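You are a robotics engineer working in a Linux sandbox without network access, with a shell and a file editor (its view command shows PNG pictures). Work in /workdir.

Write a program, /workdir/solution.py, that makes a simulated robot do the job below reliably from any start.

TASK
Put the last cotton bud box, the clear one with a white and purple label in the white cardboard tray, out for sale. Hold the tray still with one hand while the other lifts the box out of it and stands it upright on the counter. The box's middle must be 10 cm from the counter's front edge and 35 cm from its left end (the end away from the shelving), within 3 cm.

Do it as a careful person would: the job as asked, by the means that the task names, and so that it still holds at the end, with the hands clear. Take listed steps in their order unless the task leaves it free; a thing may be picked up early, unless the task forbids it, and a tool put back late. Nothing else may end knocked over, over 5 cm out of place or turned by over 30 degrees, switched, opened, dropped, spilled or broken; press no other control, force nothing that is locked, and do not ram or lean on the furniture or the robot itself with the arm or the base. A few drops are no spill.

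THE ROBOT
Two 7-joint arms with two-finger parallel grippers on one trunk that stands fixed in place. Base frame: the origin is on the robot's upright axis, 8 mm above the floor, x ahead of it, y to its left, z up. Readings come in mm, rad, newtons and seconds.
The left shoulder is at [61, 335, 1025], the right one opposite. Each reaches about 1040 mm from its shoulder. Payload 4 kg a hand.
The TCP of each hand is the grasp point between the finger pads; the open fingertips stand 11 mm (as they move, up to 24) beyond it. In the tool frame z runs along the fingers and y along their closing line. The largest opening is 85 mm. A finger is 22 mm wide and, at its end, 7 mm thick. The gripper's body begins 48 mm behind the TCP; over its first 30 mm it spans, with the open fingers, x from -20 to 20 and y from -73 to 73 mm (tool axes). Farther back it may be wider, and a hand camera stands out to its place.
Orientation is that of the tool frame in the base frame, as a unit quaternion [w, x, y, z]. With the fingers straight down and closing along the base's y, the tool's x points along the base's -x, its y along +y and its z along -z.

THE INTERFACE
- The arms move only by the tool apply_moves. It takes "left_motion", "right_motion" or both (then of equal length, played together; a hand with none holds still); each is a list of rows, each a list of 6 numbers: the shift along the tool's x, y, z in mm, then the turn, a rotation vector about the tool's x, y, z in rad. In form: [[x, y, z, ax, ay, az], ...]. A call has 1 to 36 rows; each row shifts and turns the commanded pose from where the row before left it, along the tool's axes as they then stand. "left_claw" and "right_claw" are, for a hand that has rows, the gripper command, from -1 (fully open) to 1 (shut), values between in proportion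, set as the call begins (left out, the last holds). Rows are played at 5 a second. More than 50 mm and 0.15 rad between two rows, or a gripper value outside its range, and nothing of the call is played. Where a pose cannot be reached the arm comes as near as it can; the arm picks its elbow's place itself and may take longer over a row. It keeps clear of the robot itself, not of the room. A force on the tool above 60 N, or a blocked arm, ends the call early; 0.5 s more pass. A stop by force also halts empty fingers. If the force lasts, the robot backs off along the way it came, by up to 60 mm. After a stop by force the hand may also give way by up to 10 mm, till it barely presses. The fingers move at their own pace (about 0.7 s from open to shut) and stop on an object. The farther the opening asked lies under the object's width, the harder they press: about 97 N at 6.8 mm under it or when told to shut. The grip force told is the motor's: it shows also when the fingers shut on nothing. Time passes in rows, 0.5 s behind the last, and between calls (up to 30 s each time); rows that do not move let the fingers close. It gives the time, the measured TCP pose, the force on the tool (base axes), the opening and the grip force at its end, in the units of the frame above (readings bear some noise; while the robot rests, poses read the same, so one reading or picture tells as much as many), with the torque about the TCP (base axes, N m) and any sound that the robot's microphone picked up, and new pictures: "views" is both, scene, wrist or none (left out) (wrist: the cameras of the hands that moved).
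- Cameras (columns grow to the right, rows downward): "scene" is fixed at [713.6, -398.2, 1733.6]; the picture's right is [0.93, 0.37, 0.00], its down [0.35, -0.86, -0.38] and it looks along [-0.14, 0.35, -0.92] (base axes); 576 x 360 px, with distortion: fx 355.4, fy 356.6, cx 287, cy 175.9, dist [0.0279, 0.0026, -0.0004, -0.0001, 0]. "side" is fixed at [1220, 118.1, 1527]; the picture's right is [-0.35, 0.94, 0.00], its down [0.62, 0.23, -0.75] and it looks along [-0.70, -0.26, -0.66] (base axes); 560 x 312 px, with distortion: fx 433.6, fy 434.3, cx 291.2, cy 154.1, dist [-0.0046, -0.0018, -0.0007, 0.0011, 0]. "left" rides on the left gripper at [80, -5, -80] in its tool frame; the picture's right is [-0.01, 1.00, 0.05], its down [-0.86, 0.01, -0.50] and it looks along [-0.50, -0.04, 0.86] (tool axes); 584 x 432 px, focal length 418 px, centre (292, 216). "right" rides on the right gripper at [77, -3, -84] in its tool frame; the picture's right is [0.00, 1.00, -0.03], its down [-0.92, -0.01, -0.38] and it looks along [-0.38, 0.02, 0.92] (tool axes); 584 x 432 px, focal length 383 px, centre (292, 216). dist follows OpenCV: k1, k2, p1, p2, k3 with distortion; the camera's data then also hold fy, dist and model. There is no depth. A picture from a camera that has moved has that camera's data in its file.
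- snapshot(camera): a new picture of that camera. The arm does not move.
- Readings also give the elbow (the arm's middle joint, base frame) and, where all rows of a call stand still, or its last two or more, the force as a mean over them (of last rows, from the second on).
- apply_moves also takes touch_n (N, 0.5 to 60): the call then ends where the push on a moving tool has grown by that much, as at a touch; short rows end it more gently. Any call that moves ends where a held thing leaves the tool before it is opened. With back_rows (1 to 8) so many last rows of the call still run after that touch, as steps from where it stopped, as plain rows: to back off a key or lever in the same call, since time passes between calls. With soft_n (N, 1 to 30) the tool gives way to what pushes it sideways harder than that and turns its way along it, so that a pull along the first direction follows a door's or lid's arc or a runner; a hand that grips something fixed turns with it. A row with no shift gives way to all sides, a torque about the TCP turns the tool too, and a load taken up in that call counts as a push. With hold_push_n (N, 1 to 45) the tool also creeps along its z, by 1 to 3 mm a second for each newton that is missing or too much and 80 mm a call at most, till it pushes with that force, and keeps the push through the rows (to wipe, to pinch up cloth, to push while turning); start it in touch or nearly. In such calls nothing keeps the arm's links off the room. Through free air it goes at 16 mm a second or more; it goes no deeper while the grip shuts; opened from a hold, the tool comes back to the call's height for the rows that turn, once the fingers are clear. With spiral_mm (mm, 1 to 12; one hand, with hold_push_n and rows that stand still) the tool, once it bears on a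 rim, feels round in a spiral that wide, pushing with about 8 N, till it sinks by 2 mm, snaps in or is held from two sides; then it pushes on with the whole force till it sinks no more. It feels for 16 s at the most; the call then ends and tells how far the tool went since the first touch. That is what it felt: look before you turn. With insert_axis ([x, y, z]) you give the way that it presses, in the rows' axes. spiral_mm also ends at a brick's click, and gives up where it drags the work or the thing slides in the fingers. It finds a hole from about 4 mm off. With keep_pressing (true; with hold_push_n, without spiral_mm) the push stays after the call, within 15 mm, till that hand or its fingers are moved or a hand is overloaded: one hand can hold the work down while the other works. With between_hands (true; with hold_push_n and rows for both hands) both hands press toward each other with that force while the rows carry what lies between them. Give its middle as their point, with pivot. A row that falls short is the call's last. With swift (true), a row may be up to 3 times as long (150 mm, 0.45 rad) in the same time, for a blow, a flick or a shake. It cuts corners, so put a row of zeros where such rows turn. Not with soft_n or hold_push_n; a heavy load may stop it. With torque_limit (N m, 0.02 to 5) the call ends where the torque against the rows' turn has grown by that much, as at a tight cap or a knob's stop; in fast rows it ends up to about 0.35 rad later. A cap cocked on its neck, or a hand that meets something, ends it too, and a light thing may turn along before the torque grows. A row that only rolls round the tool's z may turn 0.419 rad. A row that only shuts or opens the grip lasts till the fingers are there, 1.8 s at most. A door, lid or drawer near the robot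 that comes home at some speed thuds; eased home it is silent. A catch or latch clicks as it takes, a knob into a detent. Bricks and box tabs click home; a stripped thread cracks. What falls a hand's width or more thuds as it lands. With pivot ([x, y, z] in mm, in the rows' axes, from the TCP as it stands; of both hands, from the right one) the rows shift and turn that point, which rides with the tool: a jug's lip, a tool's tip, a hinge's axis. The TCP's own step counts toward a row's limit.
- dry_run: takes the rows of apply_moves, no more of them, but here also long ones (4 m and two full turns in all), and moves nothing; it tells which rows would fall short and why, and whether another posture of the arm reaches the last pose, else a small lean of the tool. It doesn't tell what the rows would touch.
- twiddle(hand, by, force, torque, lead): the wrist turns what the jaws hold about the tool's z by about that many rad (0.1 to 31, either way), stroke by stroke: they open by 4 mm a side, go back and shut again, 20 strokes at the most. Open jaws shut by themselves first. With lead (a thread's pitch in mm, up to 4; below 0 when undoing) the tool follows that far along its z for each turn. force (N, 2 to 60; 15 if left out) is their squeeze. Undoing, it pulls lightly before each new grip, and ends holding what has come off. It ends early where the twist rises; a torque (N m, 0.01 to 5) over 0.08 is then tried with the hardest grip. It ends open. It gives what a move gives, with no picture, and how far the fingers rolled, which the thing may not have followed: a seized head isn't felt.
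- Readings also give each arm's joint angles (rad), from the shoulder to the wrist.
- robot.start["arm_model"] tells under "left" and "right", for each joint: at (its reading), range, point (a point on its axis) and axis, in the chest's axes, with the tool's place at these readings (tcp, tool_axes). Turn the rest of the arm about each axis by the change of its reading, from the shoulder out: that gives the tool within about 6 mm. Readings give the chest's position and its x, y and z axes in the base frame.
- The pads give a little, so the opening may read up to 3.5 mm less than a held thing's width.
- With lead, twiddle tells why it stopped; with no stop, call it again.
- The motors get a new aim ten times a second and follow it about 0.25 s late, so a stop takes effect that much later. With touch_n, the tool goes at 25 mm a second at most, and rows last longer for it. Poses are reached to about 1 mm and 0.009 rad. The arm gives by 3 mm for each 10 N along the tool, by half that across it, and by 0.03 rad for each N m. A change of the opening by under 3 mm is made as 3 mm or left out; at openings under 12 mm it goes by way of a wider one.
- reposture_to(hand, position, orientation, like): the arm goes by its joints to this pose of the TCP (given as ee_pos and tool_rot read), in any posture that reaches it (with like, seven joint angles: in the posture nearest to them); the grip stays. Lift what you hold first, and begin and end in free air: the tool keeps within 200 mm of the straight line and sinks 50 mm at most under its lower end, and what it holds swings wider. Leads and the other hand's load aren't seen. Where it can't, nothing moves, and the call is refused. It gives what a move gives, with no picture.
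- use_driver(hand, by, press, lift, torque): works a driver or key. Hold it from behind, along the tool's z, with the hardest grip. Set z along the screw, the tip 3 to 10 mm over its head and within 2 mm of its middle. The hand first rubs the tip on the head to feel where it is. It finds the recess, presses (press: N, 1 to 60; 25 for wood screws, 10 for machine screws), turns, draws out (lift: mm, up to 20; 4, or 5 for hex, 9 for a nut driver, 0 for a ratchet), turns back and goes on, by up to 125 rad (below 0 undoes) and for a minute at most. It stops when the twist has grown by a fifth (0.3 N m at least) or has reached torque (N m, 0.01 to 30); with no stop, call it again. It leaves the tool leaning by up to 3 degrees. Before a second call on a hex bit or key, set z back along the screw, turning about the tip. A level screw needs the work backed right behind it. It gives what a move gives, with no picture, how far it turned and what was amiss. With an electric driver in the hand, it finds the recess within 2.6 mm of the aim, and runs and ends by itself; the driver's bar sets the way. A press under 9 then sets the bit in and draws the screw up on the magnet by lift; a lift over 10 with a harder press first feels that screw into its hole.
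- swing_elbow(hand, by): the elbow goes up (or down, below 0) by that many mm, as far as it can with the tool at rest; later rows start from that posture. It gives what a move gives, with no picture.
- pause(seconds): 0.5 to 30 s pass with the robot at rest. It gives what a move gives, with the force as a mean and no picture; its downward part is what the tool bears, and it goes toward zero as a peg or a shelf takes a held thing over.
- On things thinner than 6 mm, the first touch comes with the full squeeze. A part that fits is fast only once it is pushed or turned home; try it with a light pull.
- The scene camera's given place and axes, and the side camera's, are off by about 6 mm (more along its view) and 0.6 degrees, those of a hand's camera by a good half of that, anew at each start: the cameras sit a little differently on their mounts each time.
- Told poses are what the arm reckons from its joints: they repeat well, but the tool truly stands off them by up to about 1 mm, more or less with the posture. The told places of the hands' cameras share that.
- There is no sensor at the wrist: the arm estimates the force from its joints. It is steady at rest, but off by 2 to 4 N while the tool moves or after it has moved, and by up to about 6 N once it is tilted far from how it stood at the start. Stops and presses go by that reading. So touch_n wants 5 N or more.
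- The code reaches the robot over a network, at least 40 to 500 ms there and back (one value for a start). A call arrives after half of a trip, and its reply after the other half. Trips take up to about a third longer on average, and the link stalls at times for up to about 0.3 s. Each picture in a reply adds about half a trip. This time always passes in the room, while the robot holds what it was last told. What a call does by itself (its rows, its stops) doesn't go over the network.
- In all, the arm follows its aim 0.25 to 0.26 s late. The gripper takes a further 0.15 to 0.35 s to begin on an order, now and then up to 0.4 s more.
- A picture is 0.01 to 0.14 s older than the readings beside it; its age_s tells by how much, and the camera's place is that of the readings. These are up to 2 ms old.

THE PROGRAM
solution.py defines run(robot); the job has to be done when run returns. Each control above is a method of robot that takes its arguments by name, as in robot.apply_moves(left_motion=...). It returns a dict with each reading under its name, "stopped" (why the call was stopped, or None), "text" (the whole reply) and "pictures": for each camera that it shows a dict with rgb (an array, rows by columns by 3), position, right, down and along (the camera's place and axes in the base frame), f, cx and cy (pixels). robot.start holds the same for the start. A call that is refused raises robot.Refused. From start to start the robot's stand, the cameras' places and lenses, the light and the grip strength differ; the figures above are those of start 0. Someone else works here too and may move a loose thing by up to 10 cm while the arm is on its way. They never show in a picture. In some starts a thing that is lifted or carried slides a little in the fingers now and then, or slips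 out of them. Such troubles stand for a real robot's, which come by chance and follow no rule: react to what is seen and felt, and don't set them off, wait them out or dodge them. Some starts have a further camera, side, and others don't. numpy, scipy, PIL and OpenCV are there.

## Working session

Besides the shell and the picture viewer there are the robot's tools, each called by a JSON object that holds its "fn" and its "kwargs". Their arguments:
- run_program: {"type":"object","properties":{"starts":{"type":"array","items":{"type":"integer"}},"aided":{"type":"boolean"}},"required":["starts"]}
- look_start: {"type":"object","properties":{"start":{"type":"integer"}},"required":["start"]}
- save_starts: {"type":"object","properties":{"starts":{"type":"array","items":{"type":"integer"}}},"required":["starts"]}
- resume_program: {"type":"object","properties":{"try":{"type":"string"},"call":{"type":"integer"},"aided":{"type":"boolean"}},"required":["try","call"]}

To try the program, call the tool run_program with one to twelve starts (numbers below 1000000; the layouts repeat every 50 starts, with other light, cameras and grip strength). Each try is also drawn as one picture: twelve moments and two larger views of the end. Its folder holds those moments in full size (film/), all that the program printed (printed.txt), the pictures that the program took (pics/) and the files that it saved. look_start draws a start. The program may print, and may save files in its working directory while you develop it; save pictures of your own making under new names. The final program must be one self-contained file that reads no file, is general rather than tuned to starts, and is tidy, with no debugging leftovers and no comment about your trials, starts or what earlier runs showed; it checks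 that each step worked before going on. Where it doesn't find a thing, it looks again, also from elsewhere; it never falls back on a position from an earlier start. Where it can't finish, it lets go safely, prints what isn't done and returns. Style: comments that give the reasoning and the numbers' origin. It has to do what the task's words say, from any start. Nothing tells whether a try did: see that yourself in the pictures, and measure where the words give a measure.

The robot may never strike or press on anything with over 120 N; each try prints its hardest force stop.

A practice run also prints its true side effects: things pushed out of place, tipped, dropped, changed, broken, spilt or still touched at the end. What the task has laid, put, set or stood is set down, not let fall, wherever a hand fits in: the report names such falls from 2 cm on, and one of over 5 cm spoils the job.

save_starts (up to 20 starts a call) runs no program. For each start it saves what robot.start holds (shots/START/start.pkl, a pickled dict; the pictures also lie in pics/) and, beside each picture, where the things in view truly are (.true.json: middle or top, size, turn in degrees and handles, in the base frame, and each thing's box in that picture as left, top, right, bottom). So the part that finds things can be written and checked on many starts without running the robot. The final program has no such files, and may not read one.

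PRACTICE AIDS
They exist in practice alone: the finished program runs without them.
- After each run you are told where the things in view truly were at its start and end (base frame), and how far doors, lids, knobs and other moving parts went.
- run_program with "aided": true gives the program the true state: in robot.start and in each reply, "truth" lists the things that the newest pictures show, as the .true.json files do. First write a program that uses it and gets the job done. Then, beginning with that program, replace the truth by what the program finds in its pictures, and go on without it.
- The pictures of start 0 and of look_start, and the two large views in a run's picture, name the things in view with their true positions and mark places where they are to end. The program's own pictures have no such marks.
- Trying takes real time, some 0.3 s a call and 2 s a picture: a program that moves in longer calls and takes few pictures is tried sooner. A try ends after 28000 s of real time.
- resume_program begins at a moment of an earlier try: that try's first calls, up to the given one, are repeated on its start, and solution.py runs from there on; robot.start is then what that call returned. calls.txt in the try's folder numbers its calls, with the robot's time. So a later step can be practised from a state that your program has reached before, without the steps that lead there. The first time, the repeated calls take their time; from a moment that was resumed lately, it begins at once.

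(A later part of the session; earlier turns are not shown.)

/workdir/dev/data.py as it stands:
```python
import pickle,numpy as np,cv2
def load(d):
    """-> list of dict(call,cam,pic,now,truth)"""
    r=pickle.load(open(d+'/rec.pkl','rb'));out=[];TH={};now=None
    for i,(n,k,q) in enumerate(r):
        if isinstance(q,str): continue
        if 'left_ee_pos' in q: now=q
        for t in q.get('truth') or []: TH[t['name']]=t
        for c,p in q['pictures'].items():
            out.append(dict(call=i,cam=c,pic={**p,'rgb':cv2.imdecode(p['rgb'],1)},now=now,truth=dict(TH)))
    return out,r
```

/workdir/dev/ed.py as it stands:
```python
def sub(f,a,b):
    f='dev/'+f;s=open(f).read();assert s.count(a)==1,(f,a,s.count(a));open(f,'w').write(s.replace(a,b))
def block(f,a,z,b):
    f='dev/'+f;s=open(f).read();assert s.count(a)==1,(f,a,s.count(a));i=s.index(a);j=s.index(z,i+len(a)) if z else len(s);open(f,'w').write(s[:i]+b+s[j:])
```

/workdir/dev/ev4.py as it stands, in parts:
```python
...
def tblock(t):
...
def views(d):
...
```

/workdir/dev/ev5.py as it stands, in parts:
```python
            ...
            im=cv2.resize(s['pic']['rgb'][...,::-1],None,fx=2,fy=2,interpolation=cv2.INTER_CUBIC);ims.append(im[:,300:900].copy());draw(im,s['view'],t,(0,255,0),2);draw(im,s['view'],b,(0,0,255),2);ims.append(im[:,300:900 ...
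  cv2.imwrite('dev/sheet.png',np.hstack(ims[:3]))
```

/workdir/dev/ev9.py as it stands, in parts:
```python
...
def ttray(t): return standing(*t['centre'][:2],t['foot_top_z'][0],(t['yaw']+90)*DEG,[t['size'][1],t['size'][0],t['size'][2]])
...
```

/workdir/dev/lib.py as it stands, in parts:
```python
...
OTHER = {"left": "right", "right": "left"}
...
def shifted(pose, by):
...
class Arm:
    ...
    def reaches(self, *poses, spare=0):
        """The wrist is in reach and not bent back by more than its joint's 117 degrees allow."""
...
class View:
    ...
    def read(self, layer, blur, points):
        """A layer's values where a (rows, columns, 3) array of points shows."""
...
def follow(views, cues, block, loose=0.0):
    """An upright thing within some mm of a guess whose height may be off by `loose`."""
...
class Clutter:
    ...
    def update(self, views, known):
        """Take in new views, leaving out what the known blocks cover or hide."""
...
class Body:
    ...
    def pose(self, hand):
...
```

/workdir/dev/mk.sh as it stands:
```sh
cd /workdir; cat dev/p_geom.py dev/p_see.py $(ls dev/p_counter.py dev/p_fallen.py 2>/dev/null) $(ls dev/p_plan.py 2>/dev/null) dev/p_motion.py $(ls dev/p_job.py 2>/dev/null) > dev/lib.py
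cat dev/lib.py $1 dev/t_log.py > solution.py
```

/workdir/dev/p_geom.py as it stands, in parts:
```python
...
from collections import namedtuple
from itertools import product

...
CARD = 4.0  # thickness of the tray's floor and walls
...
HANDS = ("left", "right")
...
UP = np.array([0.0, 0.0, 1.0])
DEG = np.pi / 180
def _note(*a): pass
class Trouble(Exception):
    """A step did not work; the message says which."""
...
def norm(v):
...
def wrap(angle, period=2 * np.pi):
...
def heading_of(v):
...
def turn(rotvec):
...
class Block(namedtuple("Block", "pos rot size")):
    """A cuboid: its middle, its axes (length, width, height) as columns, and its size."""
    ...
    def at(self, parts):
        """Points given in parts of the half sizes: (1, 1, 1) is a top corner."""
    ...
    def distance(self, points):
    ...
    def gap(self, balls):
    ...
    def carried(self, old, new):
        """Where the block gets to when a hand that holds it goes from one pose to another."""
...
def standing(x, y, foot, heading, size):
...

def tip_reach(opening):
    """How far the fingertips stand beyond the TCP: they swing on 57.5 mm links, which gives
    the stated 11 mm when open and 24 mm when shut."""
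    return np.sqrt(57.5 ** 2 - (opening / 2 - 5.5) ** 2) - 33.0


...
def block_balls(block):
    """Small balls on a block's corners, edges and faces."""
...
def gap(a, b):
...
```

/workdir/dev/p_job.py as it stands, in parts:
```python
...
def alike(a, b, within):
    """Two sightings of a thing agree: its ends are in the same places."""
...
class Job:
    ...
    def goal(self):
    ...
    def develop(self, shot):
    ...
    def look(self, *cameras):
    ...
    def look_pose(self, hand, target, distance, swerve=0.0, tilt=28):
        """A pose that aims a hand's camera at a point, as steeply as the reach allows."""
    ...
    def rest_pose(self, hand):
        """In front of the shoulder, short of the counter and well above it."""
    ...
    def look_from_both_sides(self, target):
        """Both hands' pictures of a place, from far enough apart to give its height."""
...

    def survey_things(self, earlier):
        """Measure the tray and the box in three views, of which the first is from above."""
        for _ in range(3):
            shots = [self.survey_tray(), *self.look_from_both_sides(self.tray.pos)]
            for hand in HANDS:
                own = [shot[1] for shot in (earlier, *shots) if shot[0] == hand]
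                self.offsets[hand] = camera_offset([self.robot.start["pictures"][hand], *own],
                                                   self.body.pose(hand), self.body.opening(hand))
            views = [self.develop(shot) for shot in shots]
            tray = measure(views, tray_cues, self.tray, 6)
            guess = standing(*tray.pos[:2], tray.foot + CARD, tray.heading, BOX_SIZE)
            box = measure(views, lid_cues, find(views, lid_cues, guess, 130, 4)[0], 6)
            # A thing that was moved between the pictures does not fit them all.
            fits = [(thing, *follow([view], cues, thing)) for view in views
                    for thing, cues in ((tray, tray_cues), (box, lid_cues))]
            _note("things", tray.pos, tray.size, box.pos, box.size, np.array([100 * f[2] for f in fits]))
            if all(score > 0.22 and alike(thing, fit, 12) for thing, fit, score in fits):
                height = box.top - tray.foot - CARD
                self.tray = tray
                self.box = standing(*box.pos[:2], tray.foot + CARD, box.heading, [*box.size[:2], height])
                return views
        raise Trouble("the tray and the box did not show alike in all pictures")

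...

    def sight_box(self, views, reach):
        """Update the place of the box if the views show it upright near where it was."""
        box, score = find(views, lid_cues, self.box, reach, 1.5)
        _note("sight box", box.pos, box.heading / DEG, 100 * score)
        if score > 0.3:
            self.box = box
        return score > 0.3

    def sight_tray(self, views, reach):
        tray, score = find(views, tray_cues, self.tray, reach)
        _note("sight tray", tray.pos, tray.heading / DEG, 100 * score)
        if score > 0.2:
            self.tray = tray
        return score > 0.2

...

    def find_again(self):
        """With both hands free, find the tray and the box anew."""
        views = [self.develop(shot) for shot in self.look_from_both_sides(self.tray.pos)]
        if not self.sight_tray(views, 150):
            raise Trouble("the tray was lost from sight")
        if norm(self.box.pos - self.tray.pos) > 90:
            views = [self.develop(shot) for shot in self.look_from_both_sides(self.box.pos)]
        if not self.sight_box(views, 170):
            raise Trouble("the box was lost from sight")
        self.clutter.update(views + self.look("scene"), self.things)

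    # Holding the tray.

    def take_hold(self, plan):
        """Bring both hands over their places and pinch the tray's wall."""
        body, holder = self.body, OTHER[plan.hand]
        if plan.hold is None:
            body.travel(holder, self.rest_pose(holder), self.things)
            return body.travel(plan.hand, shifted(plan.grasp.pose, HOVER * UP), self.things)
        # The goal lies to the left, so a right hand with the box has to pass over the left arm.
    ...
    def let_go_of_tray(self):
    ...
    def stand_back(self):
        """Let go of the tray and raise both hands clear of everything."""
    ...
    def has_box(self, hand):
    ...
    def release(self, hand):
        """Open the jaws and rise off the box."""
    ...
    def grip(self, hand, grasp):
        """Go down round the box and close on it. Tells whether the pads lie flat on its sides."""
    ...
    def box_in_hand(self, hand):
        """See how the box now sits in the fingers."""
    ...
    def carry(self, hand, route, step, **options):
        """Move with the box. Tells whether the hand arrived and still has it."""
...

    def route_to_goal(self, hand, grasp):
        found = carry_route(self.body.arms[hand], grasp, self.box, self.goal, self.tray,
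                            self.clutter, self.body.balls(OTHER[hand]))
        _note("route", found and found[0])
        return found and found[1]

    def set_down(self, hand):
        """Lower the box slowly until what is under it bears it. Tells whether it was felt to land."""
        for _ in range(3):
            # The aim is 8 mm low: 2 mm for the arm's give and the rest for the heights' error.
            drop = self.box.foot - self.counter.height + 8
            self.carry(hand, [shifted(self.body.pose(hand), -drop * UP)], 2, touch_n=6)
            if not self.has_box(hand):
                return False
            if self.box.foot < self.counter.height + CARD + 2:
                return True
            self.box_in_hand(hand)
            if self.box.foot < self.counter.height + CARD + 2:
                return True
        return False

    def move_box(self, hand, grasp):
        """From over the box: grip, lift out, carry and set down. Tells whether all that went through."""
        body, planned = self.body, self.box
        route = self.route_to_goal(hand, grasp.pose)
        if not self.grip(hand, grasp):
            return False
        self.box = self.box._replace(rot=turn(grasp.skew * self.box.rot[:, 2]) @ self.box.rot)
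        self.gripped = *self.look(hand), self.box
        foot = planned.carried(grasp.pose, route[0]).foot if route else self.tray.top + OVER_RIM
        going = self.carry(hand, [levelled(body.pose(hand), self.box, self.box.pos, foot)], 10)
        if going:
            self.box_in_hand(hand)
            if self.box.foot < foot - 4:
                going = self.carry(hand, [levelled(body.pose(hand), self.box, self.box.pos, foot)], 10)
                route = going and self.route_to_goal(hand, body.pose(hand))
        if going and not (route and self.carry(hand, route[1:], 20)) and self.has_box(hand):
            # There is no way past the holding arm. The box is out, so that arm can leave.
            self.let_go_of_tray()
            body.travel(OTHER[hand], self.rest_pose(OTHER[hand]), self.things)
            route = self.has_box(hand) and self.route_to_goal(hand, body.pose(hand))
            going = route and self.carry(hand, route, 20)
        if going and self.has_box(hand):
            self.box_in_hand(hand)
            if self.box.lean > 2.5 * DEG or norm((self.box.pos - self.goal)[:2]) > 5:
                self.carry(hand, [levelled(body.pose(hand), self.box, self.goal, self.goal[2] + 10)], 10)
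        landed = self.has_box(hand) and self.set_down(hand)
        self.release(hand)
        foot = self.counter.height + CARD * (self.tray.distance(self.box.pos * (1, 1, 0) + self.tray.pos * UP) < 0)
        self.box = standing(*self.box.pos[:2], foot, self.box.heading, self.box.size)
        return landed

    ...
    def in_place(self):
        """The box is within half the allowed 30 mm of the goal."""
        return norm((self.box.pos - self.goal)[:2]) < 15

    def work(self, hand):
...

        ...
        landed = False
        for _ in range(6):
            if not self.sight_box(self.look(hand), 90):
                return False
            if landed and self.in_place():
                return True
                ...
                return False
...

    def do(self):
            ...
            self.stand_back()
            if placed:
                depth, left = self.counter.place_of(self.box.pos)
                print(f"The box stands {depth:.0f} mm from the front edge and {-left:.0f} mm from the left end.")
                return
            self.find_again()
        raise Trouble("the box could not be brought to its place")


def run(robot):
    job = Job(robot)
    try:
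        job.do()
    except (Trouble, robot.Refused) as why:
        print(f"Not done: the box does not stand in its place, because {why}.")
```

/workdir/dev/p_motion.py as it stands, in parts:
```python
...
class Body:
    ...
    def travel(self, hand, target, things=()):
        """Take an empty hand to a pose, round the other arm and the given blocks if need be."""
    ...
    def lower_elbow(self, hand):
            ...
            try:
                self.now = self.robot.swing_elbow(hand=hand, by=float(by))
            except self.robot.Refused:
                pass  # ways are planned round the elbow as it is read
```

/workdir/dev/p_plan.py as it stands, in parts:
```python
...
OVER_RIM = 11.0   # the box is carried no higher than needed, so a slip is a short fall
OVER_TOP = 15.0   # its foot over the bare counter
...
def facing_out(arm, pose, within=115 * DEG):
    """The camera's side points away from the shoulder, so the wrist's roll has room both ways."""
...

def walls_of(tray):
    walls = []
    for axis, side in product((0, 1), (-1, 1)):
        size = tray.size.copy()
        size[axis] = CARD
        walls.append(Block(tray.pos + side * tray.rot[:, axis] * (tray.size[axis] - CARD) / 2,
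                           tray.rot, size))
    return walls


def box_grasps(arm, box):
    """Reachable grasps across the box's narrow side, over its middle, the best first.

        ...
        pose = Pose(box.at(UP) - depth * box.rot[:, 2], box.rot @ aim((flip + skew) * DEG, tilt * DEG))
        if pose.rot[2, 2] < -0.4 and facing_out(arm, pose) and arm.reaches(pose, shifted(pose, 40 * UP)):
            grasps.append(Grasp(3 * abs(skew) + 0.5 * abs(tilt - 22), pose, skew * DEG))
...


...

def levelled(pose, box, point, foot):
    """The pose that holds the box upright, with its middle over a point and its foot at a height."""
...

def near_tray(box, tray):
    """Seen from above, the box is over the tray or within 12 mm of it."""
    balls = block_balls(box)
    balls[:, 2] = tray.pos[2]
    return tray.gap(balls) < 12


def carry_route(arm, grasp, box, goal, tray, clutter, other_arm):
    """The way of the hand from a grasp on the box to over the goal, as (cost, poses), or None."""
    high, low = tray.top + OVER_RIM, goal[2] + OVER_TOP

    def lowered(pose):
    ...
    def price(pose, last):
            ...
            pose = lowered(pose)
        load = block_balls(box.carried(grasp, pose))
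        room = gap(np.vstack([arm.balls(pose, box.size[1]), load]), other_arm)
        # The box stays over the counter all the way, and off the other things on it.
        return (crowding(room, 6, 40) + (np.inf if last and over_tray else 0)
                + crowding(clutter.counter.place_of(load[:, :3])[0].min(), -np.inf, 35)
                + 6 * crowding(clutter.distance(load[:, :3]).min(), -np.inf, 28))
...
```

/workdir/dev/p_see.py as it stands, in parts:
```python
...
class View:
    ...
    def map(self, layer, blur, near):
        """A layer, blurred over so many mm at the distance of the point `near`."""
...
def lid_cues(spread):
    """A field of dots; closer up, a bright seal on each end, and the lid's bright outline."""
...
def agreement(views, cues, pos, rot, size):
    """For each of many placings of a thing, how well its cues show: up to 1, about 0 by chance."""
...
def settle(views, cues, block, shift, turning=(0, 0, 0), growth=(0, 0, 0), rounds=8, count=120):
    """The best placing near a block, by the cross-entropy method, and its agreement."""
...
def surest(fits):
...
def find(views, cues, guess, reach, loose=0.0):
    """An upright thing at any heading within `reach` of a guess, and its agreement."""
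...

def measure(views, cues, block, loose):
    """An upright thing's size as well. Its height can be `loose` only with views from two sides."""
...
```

```bash
cd /workdir && python - <<'E'
import sys;sys.path.insert(0,'dev')
from ed import *
# walls_of moves to the geometry part
w='''def walls_of(tray):
    walls = []
    for axis, side in product((0, 1), (-1, 1)):
        size = tray.size.copy()
        size[axis] = CARD
        walls.append(Block(tray.pos + side * tray.rot[:, axis] * (tray.size[axis] - CARD) / 2,
                           tray.rot, size))
    return walls


'''
sub('p_plan.py',w,'')
sub('p_geom.py','def tip_reach(opening):',w+'def tip_reach(opening):')
sub('p_see.py','def measure(views','''def find_leaning(views, size, tray):
    """A box that has come down with one end on the tray's rim, and its agreement."""
    places, rots = [], []
    for wall, way, lean, skew in product(walls_of(tray), (-1, 1), np.arange(19, 42, 3) * DEG,
                                         np.arange(-40, 41, 10) * DEG):
        along, down = wall.rot[:, wall.size.argmax()], way * wall.rot[:, wall.size.argmin()]
        tilt = turn(lean * np.cross(UP, down))
        rot = tilt @ turn((heading_of(down) + skew) * UP)
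        # From astride the rim it slides down its own slope until a corner meets the ground.
        astride = Block(wall.at(UP) + size[2] / 2 * rot[:, 2], rot, size)
        middle = astride.pos + (astride.foot - tray.foot - CARD / 2) / np.sin(lean) * tilt @ down
        for offset in np.arange(-wall.size.max() / 2, wall.size.max() / 2, 7):
            places.append(middle + offset * along)
            rots.append(rot)
    scores = agreement(views, lid_cues(7), np.array(places), np.array(rots), size[None])
    fits = []
    for i in np.argsort(-scores)[:5]:
        box, _ = settle(views, lid_cues(5), Block(places[i], rots[i], size), (4, 4, 2), (0.04,) * 3)
        box, rough = settle(views, lid_cues(2.5), box, (3, 3, 2), (0.04,) * 3, rounds=12)
        box, fine = settle(views, lid_cues(1.2), box, (1, 1, 1), (0.02,) * 3)
        fits.append((box, (rough + fine) / 2))
    return surest(fits)


def measure(views''')
E
sh dev/mk.sh; cat > dev/ev11.py <<'E'
import sys,os;sys.path.insert(0,'dev');os.environ['OMP_NUM_THREADS']='1'
from ev9 import *
def one(d):
    o=views('runs/'+d);out=[]
    S=[s for s in o if s['cam'] in HANDS and s['call']>24 and not s['held']]
    for i,s in enumerate(S):
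        t=s['truth']['cotton bud box'];B=tblock(t);T=ttray(s['truth']['display tray'])
        if t['tilt']<5 and i>1: continue
        sets=[[s['view']]]
        if i+1<len(S) and S[i+1]['call']==s['call']+1: sets.append([s['view'],S[i+1]['view']])
        for V in sets:
            t0=time.time();b,sc=find_leaning(V,B.size,T);t1=time.time()-t0
            u,su=find(V,lid_cues,standing(*B.pos[:2],T.foot,B.heading,B.size),90)
            out.append(f"{d} {s['call']} n{len(V)} tilt {t['tilt']} | lean {b.lean/DEG:.0f} err {b.pos-B.pos} dh {wrap(b.heading-B.heading,np.pi)/DEG:.0f} sc {sc:.2f} {t1:.1f}s | upright {u.pos-B.pos} {su:.2f}")
    return '\n'.join(out)
if __name__=='__main__':
    with Pool(2) as P:
        for l in P.map(one,sys.argv[1:],1): print(l)
E
python dev/ev11.py 012_start23 011_start12 011_start22 012_start25 011_start1
```

```text
012_start23 25 n1 tilt 0 | lean 21 err [ -9.  -40.   13.6] dh -7 sc 0.25 0.6s | upright [-9.8 -7.  -4. ] 0.28
012_start23 27 n1 tilt 0 | lean 14 err [ 3.5 -5.9 -1.5] dh 2 sc 0.51 0.4s | upright [-1.1 -1.3 -4. ] 0.49
012_start23 37 n1 tilt 37 | lean 50 err [  6.3 -24.9  20.5] dh -6 sc 0.32 0.4s | upright [ 14.3 -39.3 -24. ] 0.28
012_start23 47 n1 tilt 37 | lean 40 err [-11.8 -17.    8.9] dh 12 sc 0.25 0.4s | upright [  0.6  22.5 -24. ] 0.26
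012_start23 47 n2 tilt 37 | lean 48 err [-15.4 -30.   14.6] dh -19 sc 0.18 0.7s | upright [-17.6   7.5 -24. ] 0.17
012_start23 48 n1 tilt 37 | lean 28 err [  0.2 -75.2  -4. ] dh 74 sc 0.19 0.4s | upright [-15.4 -17.8 -24. ] 0.21
012_start23 51 n1 tilt 37 | lean 36 err [0.4 0.8 1.3] dh 0 sc 0.48 0.4s | upright [  2.3  15.3 -24. ] 0.33
012_start23 51 n2 tilt 37 | lean 32 err [ 3.1  1.9 -4.3] dh 2 sc 0.31 0.6s | upright [ 13.   21.2 -24. ] 0.12
012_start23 52 n1 tilt 37 | lean 33 err [-12.1 -14.3   9.9] dh -15 sc 0.18 0.4s | upright [  0.1 -58.6 -24. ] 0.14
011_start12 25 n1 tilt 0 | lean 34 err [-30.1 -39.4  29.8] dh 49 sc 0.27 0.5s | upright [ 0.8  2.2 -4. ] 0.38
011_start12 27 n1 tilt 0 | lean 10 err [-1.9  5.7  4.3] dh -0 sc 0.44 0.4s | upright [ 0.4  0.9 -4. ] 0.47
011_start12 38 n1 tilt 28 | lean 31 err [ 1.5 -3.1  2.8] dh -0 sc 0.42 0.4s | upright [ -3.2  15.8 -22. ] 0.31
011_start12 40 n1 tilt 27 | lean 28 err [0.3 1.1 2.8] dh 1 sc 0.46 0.4s | upright [ -2.2  12.8 -21. ] 0.32
011_start22 25 n1 tilt 0 | lean 27 err [-98.8 -56.   17. ] dh 65 sc 0.34 0.5s | upright [-16.6  -5.1  -4. ] 0.33
011_start22 27 n1 tilt 0 | lean 12 err [  5.6 -20.8   4.8] dh 2 sc 0.33 0.4s | upright [ 0.3 -0.1 -4. ] 0.49
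011_start22 38 n1 tilt 21 | lean 22 err [-3.9 -2.4  4.2] dh 1 sc 0.43 0.5s | upright [ -6.6   9.1 -16. ] 0.34
011_start22 40 n1 tilt 21 | lean 20 err [-3.8  0.2  4. ] dh 1 sc 0.43 0.4s | upright [ -6.4   8.9 -16. ] 0.35
011_start22 48 n1 tilt 19 | lean 21 err [ 1.5 -0.3  5.2] dh 0 sc 0.51 0.4s | upright [  0.6  13.6 -16. ] 0.39
012_start25 25 n1 tilt 0 | lean 23 err [-10.4 -39.6  15.6] dh -7 sc 0.25 0.4s | upright [ 1.8  0.4 -3.5] 0.36
012_start25 27 n1 tilt 0 | lean 10 err [-2.1  2.8  4.3] dh 0 sc 0.50 0.4s | upright [-0.4 -2.1 -3.5] 0.48
012_start25 38 n1 tilt 90 | lean 19 err [-19.2 -25.2  33. ] dh 89 sc 0.31 0.4s | upright [45.8 -5.6 12.5] 0.30
012_start25 48 n1 tilt 90 | lean 29 err [-19.8   2.   30.8] dh 69 sc 0.26 0.4s | upright [-26.2  16.8  12.5] 0.23
012_start25 48 n2 tilt 90 | lean 21 err [-24.4 -35.4  38.4] dh -11 sc 0.18 0.6s | upright [ 4.4 -2.9 12.5] 0.14
012_start25 49 n1 tilt 90 | lean 37 err [-31.6 -46.1  43.8] dh -85 sc 0.24 0.3s | upright [ 2.9 -3.3 12.5] 0.24
011_start1 25 n1 tilt 0 | lean 24 err [ -1.5 -36.   16.1] dh 12 sc 0.30 0.4s | upright [-0.4  1.  -3.5] 0.40
011_start1 27 n1 tilt 0 | lean 14 err [-2.1 -7.2  1.7] dh 1 sc 0.51 0.4s | upright [-3.1 -3.1 -3.5] 0.46
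011_start1 44 n1 tilt 90 | lean 15 err [-48.7 -11.1  19.9] dh -1 sc 0.29 0.4s | upright [-40.5  -8.5  12.5] 0.36
011_start1 50 n1 tilt 90 | lean 16 err [-50.7 -14.5  16.3] dh -2 sc 0.27 0.4s | upright [-41.7 -10.1  12.5] 0.30
011_start1 60 n1 tilt 90 | lean 13 err [ 3.5 31.3 29.9] dh 11 sc 0.26 0.4s | upright [-21.3  57.5  12.5] 0.23
011_start1 60 n2 tilt 90 | lean 23 err [-10.5 -24.6  36.8] dh -1 sc 0.19 0.6s | upright [-16.9  -1.2  12.5] 0.14
011_start1 61 n1 tilt 90 | lean 17 err [-28.4 -20.1  34. ] dh -2 sc 0.28 0.3s | upright [-17.9  -9.1  12.5] 0.21
```

```bash
cd /workdir && cat > dev/show.py <<'E'
import sys;sys.path.insert(0,'dev')
from data import load
import cv2,numpy as np
ims=[]
for a in sys.argv[1:]:
    d,cs=a.split(':');o,_=load('runs/'+d)
    for c in cs.split(','):
        for s in o:
            if s['call']==int(c):
                im=s['pic']['rgb'][...,::-1];k=np.zeros((432,584,3),np.uint8);h,w=min(432,im.shape[0]),min(584,im.shape[1]);k[:h,:w]=im[:h,:w];cv2.putText(k,f"{d} {c} {s['cam']}",(5,20),0,.6,(0,255,255),2);ims.append(k)
k=3 if len(ims)>4 or len(ims)==3 else 2
ims+=[ims[0]*0]*(-len(ims)%k)
cv2.imwrite('dev/sheet.png',np.vstack([np.hstack(ims[j:j+k]) for j in range(0,len(ims),k)]))
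E
python dev/show.py 012_start23:37,47,51 011_start1:44,60 012_start25:48
```

```text
(no output)
```

View /workdir/dev/sheet.png

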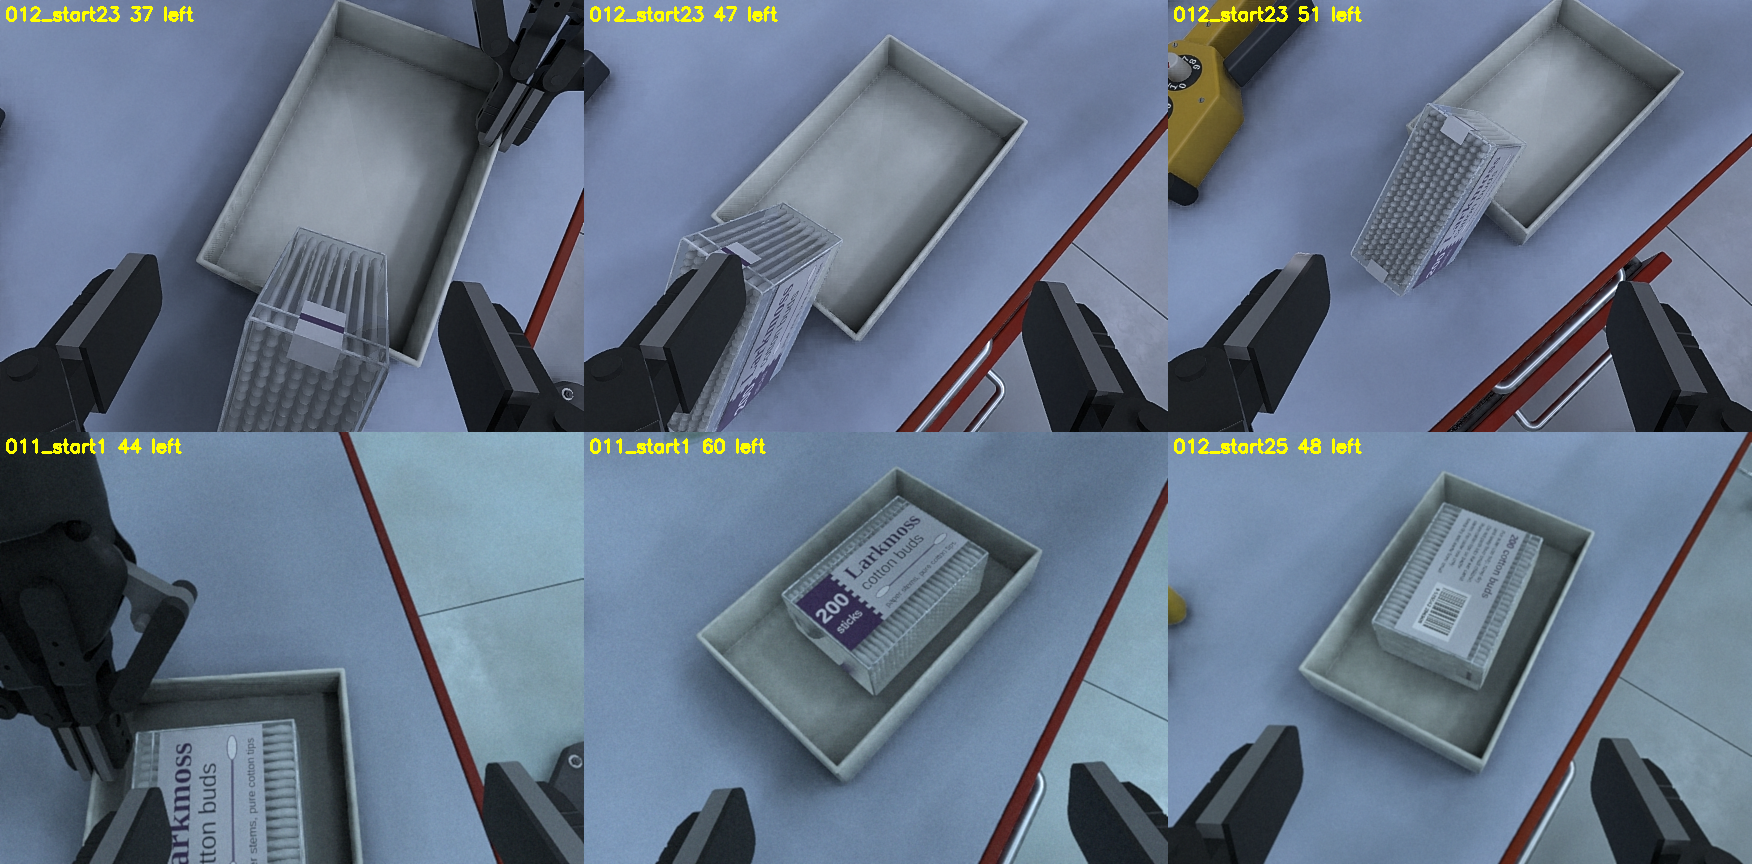

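```bash
cd /workdir && python - <<'E'
import sys;sys.path.insert(0,'dev')
from ed import *
block('p_job.py','    def sight_box(self','    def sight_tray(self','''    def stood(self, box):
        """The box upright on what is under it: the tray's floor or the counter."""
        inside = self.tray.distance(np.append(box.pos[:2], self.tray.pos[2])) < 0
        return standing(*box.pos[:2], self.counter.height + CARD * inside, box.heading, box.size)

    def sight_box(self, views, reach):
        """Update the box's place if the views show it, upright or leaning on the tray's rim."""
        box, _ = find(views, lid_cues, self.stood(self.box), reach)
        box, score = follow(views, lid_cues, self.stood(box), 1.5)
        if self.gripped:
            leaning, its_score = find_leaning(views, box.size, self.tray)
            # The rim's height and the box's length allow no lean under 17 degrees.
            if leaning.lean > 17 * DEG and its_score > score + 0.04:
                box, score = leaning, its_score
        _note("sight box", box.pos, box.heading / DEG, box.lean / DEG, len(views), 100 * score)
        # A single view has to be surer when it shows the box where it was not expected.
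        found = score > (0.28 if len(views) > 1 or alike(box, self.box, 12) else 0.38)
        if found:
            self.box = box
        return found

''')
block('p_job.py','    def find_again(self','    # Holding the tray.','''    def inspect_box(self, hand):
        """Look for the box from far enough to see what is round its last known place."""
        return (self.body.travel(hand, self.look_pose(hand, self.box.pos, 290), self.things)
                and self.sight_box(self.look(hand), 130))

    def find_again(self):
        """With both hands free, find the tray and the box anew, looking from several places."""
        for left in (0, 120, -120):
            views = self.views_from_both_sides(self.tray.pos + left * self.counter.leftward)
            if self.sight_tray(views, 200):
                break
        else:
            raise Trouble("the tray was lost from sight")
        for place in (None, self.box.pos, (self.tray.pos + self.goal) / 2, self.goal):
            views = views if place is None else self.views_from_both_sides(place)
            if any(self.sight_box(some, 220) for some in (views, views[:1], views[1:])):
                self.clutter.update(views + self.look("scene"), self.things)
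                return
        raise Trouble("the box was not seen standing or leaning anywhere")

''')
sub('p_job.py','''    def survey_things(self''','''    def views_from_both_sides(self, target):
        return [self.develop(shot) for shot in self.look_from_both_sides(target)]

    def survey_things(self''')
sub('p_job.py','''        foot = self.counter.height + CARD * (self.tray.distance(self.box.pos * (1, 1, 0) + self.tray.pos * UP) < 0)
        self.box = standing(*self.box.pos[:2], foot, self.box.heading, self.box.size)
''','''        self.box = self.stood(self.box)
''')
sub('p_job.py','''            if not self.sight_box(self.look(hand), 90):
                return False
            if landed''','''            if not (self.sight_box(self.look(hand), 90) or self.inspect_box(hand)):
                return False
            if landed''')
sub('p_job.py','''            if placed:
''','''            if not (placed and self.inspect_box("left")):
                self.find_again()
            if placed and self.in_place():
''')
sub('p_job.py','''                return
            self.find_again()
        raise Trouble("the box could not be brought to its place")
''','''                return
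        raise Trouble("the box could not be brought to its place")

    def give_up(self):
        """Set down what is held, let go and get clear."""
        if self.box is None:
            return
        for hand in HANDS:
            if self.has_box(hand):
                self.set_down(hand)
                self.release(hand)
        self.stand_back()
''')
sub('p_job.py','''because {why}.")
''','''because {why}.")
        with suppress(robot.Refused):
            job.give_up()
''')
sub('p_geom.py','from itertools import product','from contextlib import suppress\nfrom itertools import product')
sub('p_motion.py','''            try:
                self.now = self.robot.swing_elbow(hand=hand, by=float(by))
            except self.robot.Refused:
                pass  # ways are planned round the elbow as it is read
''','''            # A refusal does no harm: ways are planned round the elbow as it is read.
            with suppress(self.robot.Refused):
                self.now = self.robot.swing_elbow(hand=hand, by=float(by))
''')
sub('p_job.py','''        return norm((self.box.pos - self.goal)[:2]) < 15''','''        return self.box.lean < 3 * DEG and norm((self.box.pos - self.goal)[:2]) < 15''')
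sub('p_job.py','"""The box is within half','"""The box is upright and within half')
sub('p_plan.py','''def near_tray(box, tray):
    """Seen from above, the box is over the tray or within 12 mm of it."""
    balls = block_balls(box)
    balls[:, 2] = tray.pos[2]
    return tray.gap(balls) < 12
''','''def gap_from_above(box, block):
    balls = block_balls(box)
    balls[:, 2] = block.pos[2]
    return block.gap(balls)


def near_tray(box, tray):
    return gap_from_above(box, tray) < 12
''')
sub('p_plan.py','''        load = block_balls(box.carried(grasp, pose))
        room''','''        carried = box.carried(grasp, pose)
        load = block_balls(carried)
        # A box that slips while square across the rim leans on it; along the rim it topples.
        askew = sum((carried.rot[:, 0] @ wall.rot[:, wall.size.argmax()]) ** 2
                    for wall in walls if over_tray and gap_from_above(carried, wall) < 0)
        room''')
sub('p_plan.py','''(np.inf if last and over_tray else 0)
''','''(np.inf if last and over_tray else 6 * askew)
''')
sub('p_plan.py','''    high, low = tray.top + OVER_RIM, goal[2] + OVER_TOP
''','''    high, low, walls = tray.top + OVER_RIM, goal[2] + OVER_TOP, walls_of(tray)
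''')
E
sh dev/mk.sh; time python dev/ev7.py
```

```text
0 [ 784. -210.  810.] -20 right 95 swivel 40 skew 0 g(-10, 13) h(-20, 35) 11s
1 [ 696. -166.  809.] -11 left 40 swivel 0 skew 7 g(-94, 45) h(79, 45) 5s
2 [ 733. -238.  837.] -14 right 82 swivel 30 skew 0 g(-7, 8) h(-14, 45) 15s
3 [ 688. -163.  824.] -21 left 71 swivel 0 skew 18 g(-93, 45) h(69, 45) 17s
4 [ 743. -274.  800.] 8 left 60 swivel 0 skew 12 g(-70, 52) h(98, 45) 1s
5 [ 778. -218.  800.] -21 right 97 swivel 40 skew 0 g(-11, 13) h(-21, 35) 11s
6 [ 775. -174.  808.] 0 left 79 swivel 0 skew 18 g(-72, 52) h(90, 45) 9s
7 [ 717. -134.  792.] 3 left 19 swivel 0 skew 0 g(-87, 45) h(93, 45) 7s
8 [733. -71. 820.] -7 left 29 swivel 0 skew 3 g(-94, 52) h(83, 35) 6s
9 [ 693. -141.  822.] -19 left 53 swivel 0 skew 12 g(-97, 45) h(71, 45) 9s
10 [ 766. -142.  839.] 1 left 66 swivel 0 skew 12 g(-77, 52) h(18, 35) 7s
11 [752. -86. 804.] -4 left 43 swivel 0 skew 7 g(-87, 45) h(86, 45) 5s
12 [797. -91. 810.] 19 left 22 swivel 0 skew 0 g(-71, 45) h(19, 35) 2s
13 [712. -64. 800.] -7 left 17 swivel 0 skew 0 g(-97, 45) h(83, 45) 7s
14 [ 744. -241.  814.] -20 right 92 swivel 40 skew 0 g(-13, 8) h(-20, 35) 12s
15 [ 751. -150.  816.] -24 right 85 swivel 30 skew 0 g(0, 8) h(-24, 35) 15s
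16 [ 781. -135.  822.] -10 right 86 swivel 30 skew 0 g(1, 13) h(-10, 35) 11s
17 [ 797. -124.  801.] 20 left 26 swivel 0 skew 0 g(-70, 45) h(20, 35) 1s
18 [739. -45. 822.] 15 left 18 swivel 0 skew 0 g(-75, 45) h(105, 45) 8s
19 [ 755. -105.  792.] -9 left 60 swivel 0 skew 12 g(-87, 52) h(81, 45) 4s
20 [ 752. -197.  840.] -16 right 81 swivel 30 skew 0 g(-4, 8) h(-16, 45) 12s
21 [ 765. -220.  818.] 13 left 50 swivel 0 skew 7 g(-70, 52) h(13, 35) 1s
22 [ 738. -120.  814.] 12 left 17 swivel 0 skew 0 g(-78, 45) h(102, 45) 8s
23 [729. -36. 822.] 11 left 18 swivel 0 skew 0 g(-79, 45) h(101, 45) 7s
24 [ 731. -180.  830.] -6 left 55 swivel 0 skew 12 g(-84, 52) h(84, 45) 6s
25 [ 736. -115.  809.] 14 left 20 swivel 0 skew 0 g(-76, 45) h(104, 45) 8s
26 [ 774. -135.  794.] -10 right 86 swivel 20 skew 0 g(6, 13) h(-10, 35) 9s
27 [755. -83. 816.] -4 left 41 swivel 0 skew 7 g(-87, 52) h(86, 35) 6s
28 [ 703. -209.  802.] -19 left 81 swivel 0 skew 18 g(-91, 52) h(71, 35) 16s
29 [ 704. -151.  814.] -11 left 47 swivel 0 skew 7 g(-94, 52) h(79, 35) 5s
30 [755. -36. 808.] 12 left 23 swivel 0 skew 0 g(-78, 45) h(102, 45) 6s
31 [ 789. -156.  810.] 6 left 62 swivel 0 skew 12 g(-72, 52) h(96, 45) 4s
32 [ 739. -126.  794.] 12 left 20 swivel 0 skew 0 g(-78, 45) h(102, 45) 7s
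33 [ 688. -170.  820.] -12 left 42 swivel 0 skew 7 g(-95, 45) h(78, 45) 5s
34 [720. -75. 802.] 13 left 23 swivel 0 skew 0 g(-77, 45) h(103, 45) 6s
35 [ 677. -182.  843.] -20 left 54 swivel 0 skew 12 g(-98, 52) h(70, 45) 5s
real	1m11.170s
user	2m17.455s
sys	0m0.201s
```

```bash
cd /workdir && python - <<'E'
import sys;sys.path.insert(0,'dev')
from ed import *
block('p_job.py','    def route_to_goal(self','    def set_down(self','''    def bring_over_goal(self, hand):
        """Lift the gripped box and carry it. Tells whether it hangs over the goal."""
        body, other = self.body, OTHER[hand]
        for _ in range(5):
            if not self.has_box(hand):
                break
            over_tray = near_tray(self.box, self.tray)
            foot = self.tray.top + OVER_RIM if over_tray else self.counter.height + OVER_TOP
            self.carry(hand, [levelled(body.pose(hand), self.box, self.box.pos, foot)], 10)
            if not self.has_box(hand):
                break
            route = carry_route(body.arms[hand], body.pose(hand), self.box, self.goal, self.tray,
                                self.clutter, body.balls(other))
            _note("route", route and route[0])
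            self.box_in_hand(hand)
            if self.box.foot < foot - 4:
                continue  # it has slid in the fingers and would catch on the rim
            if route and self.carry(hand, route[1], 20):
                return True
            if not route:
                # There is no way past the holding arm. The box is out, so that arm may leave.
                self.let_go_of_tray()
                body.travel(other, self.rest_pose(other), self.things)
        return False

''')
block('p_job.py','''        body, planned = self.body, self.box
''','''        landed = self.has_box(hand)''','''        if not self.grip(hand, grasp):
            return False
        # Closing jaws have turned the box square to them.
        self.box = self.box._replace(rot=turn(grasp.skew * self.box.rot[:, 2]) @ self.box.rot)
        self.gripped = *self.look(hand), self.box
        if self.bring_over_goal(hand):
            self.box_in_hand(hand)
            if self.box.lean > 2.5 * DEG or norm((self.box.pos - self.goal)[:2]) > 5:
                upright = levelled(self.body.pose(hand), self.box, self.goal, self.goal[2] + 10)
                self.carry(hand, [upright], 10)
''')
# levelled is needed by box_grasps
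s=open('dev/p_plan.py').read();i=s.index('def levelled');j=s.index('def gap_from_above');lv=s[i:j]
sub('p_plan.py',lv,'');sub('p_plan.py','def box_grasps',lv+'def box_grasps')
sub('p_plan.py','''        if pose.rot[2, 2] < -0.4 and facing_out(arm, pose) and arm.reaches(pose, shifted(pose, 40 * UP)):''','''        lifted = levelled(pose, box, box.pos, box.foot + 40)
        if pose.rot[2, 2] < -0.4 and facing_out(arm, pose) and arm.reaches(pose, lifted):''')
E
sh dev/mk.sh; python -c "import solution"
```

```text
(no output)
```

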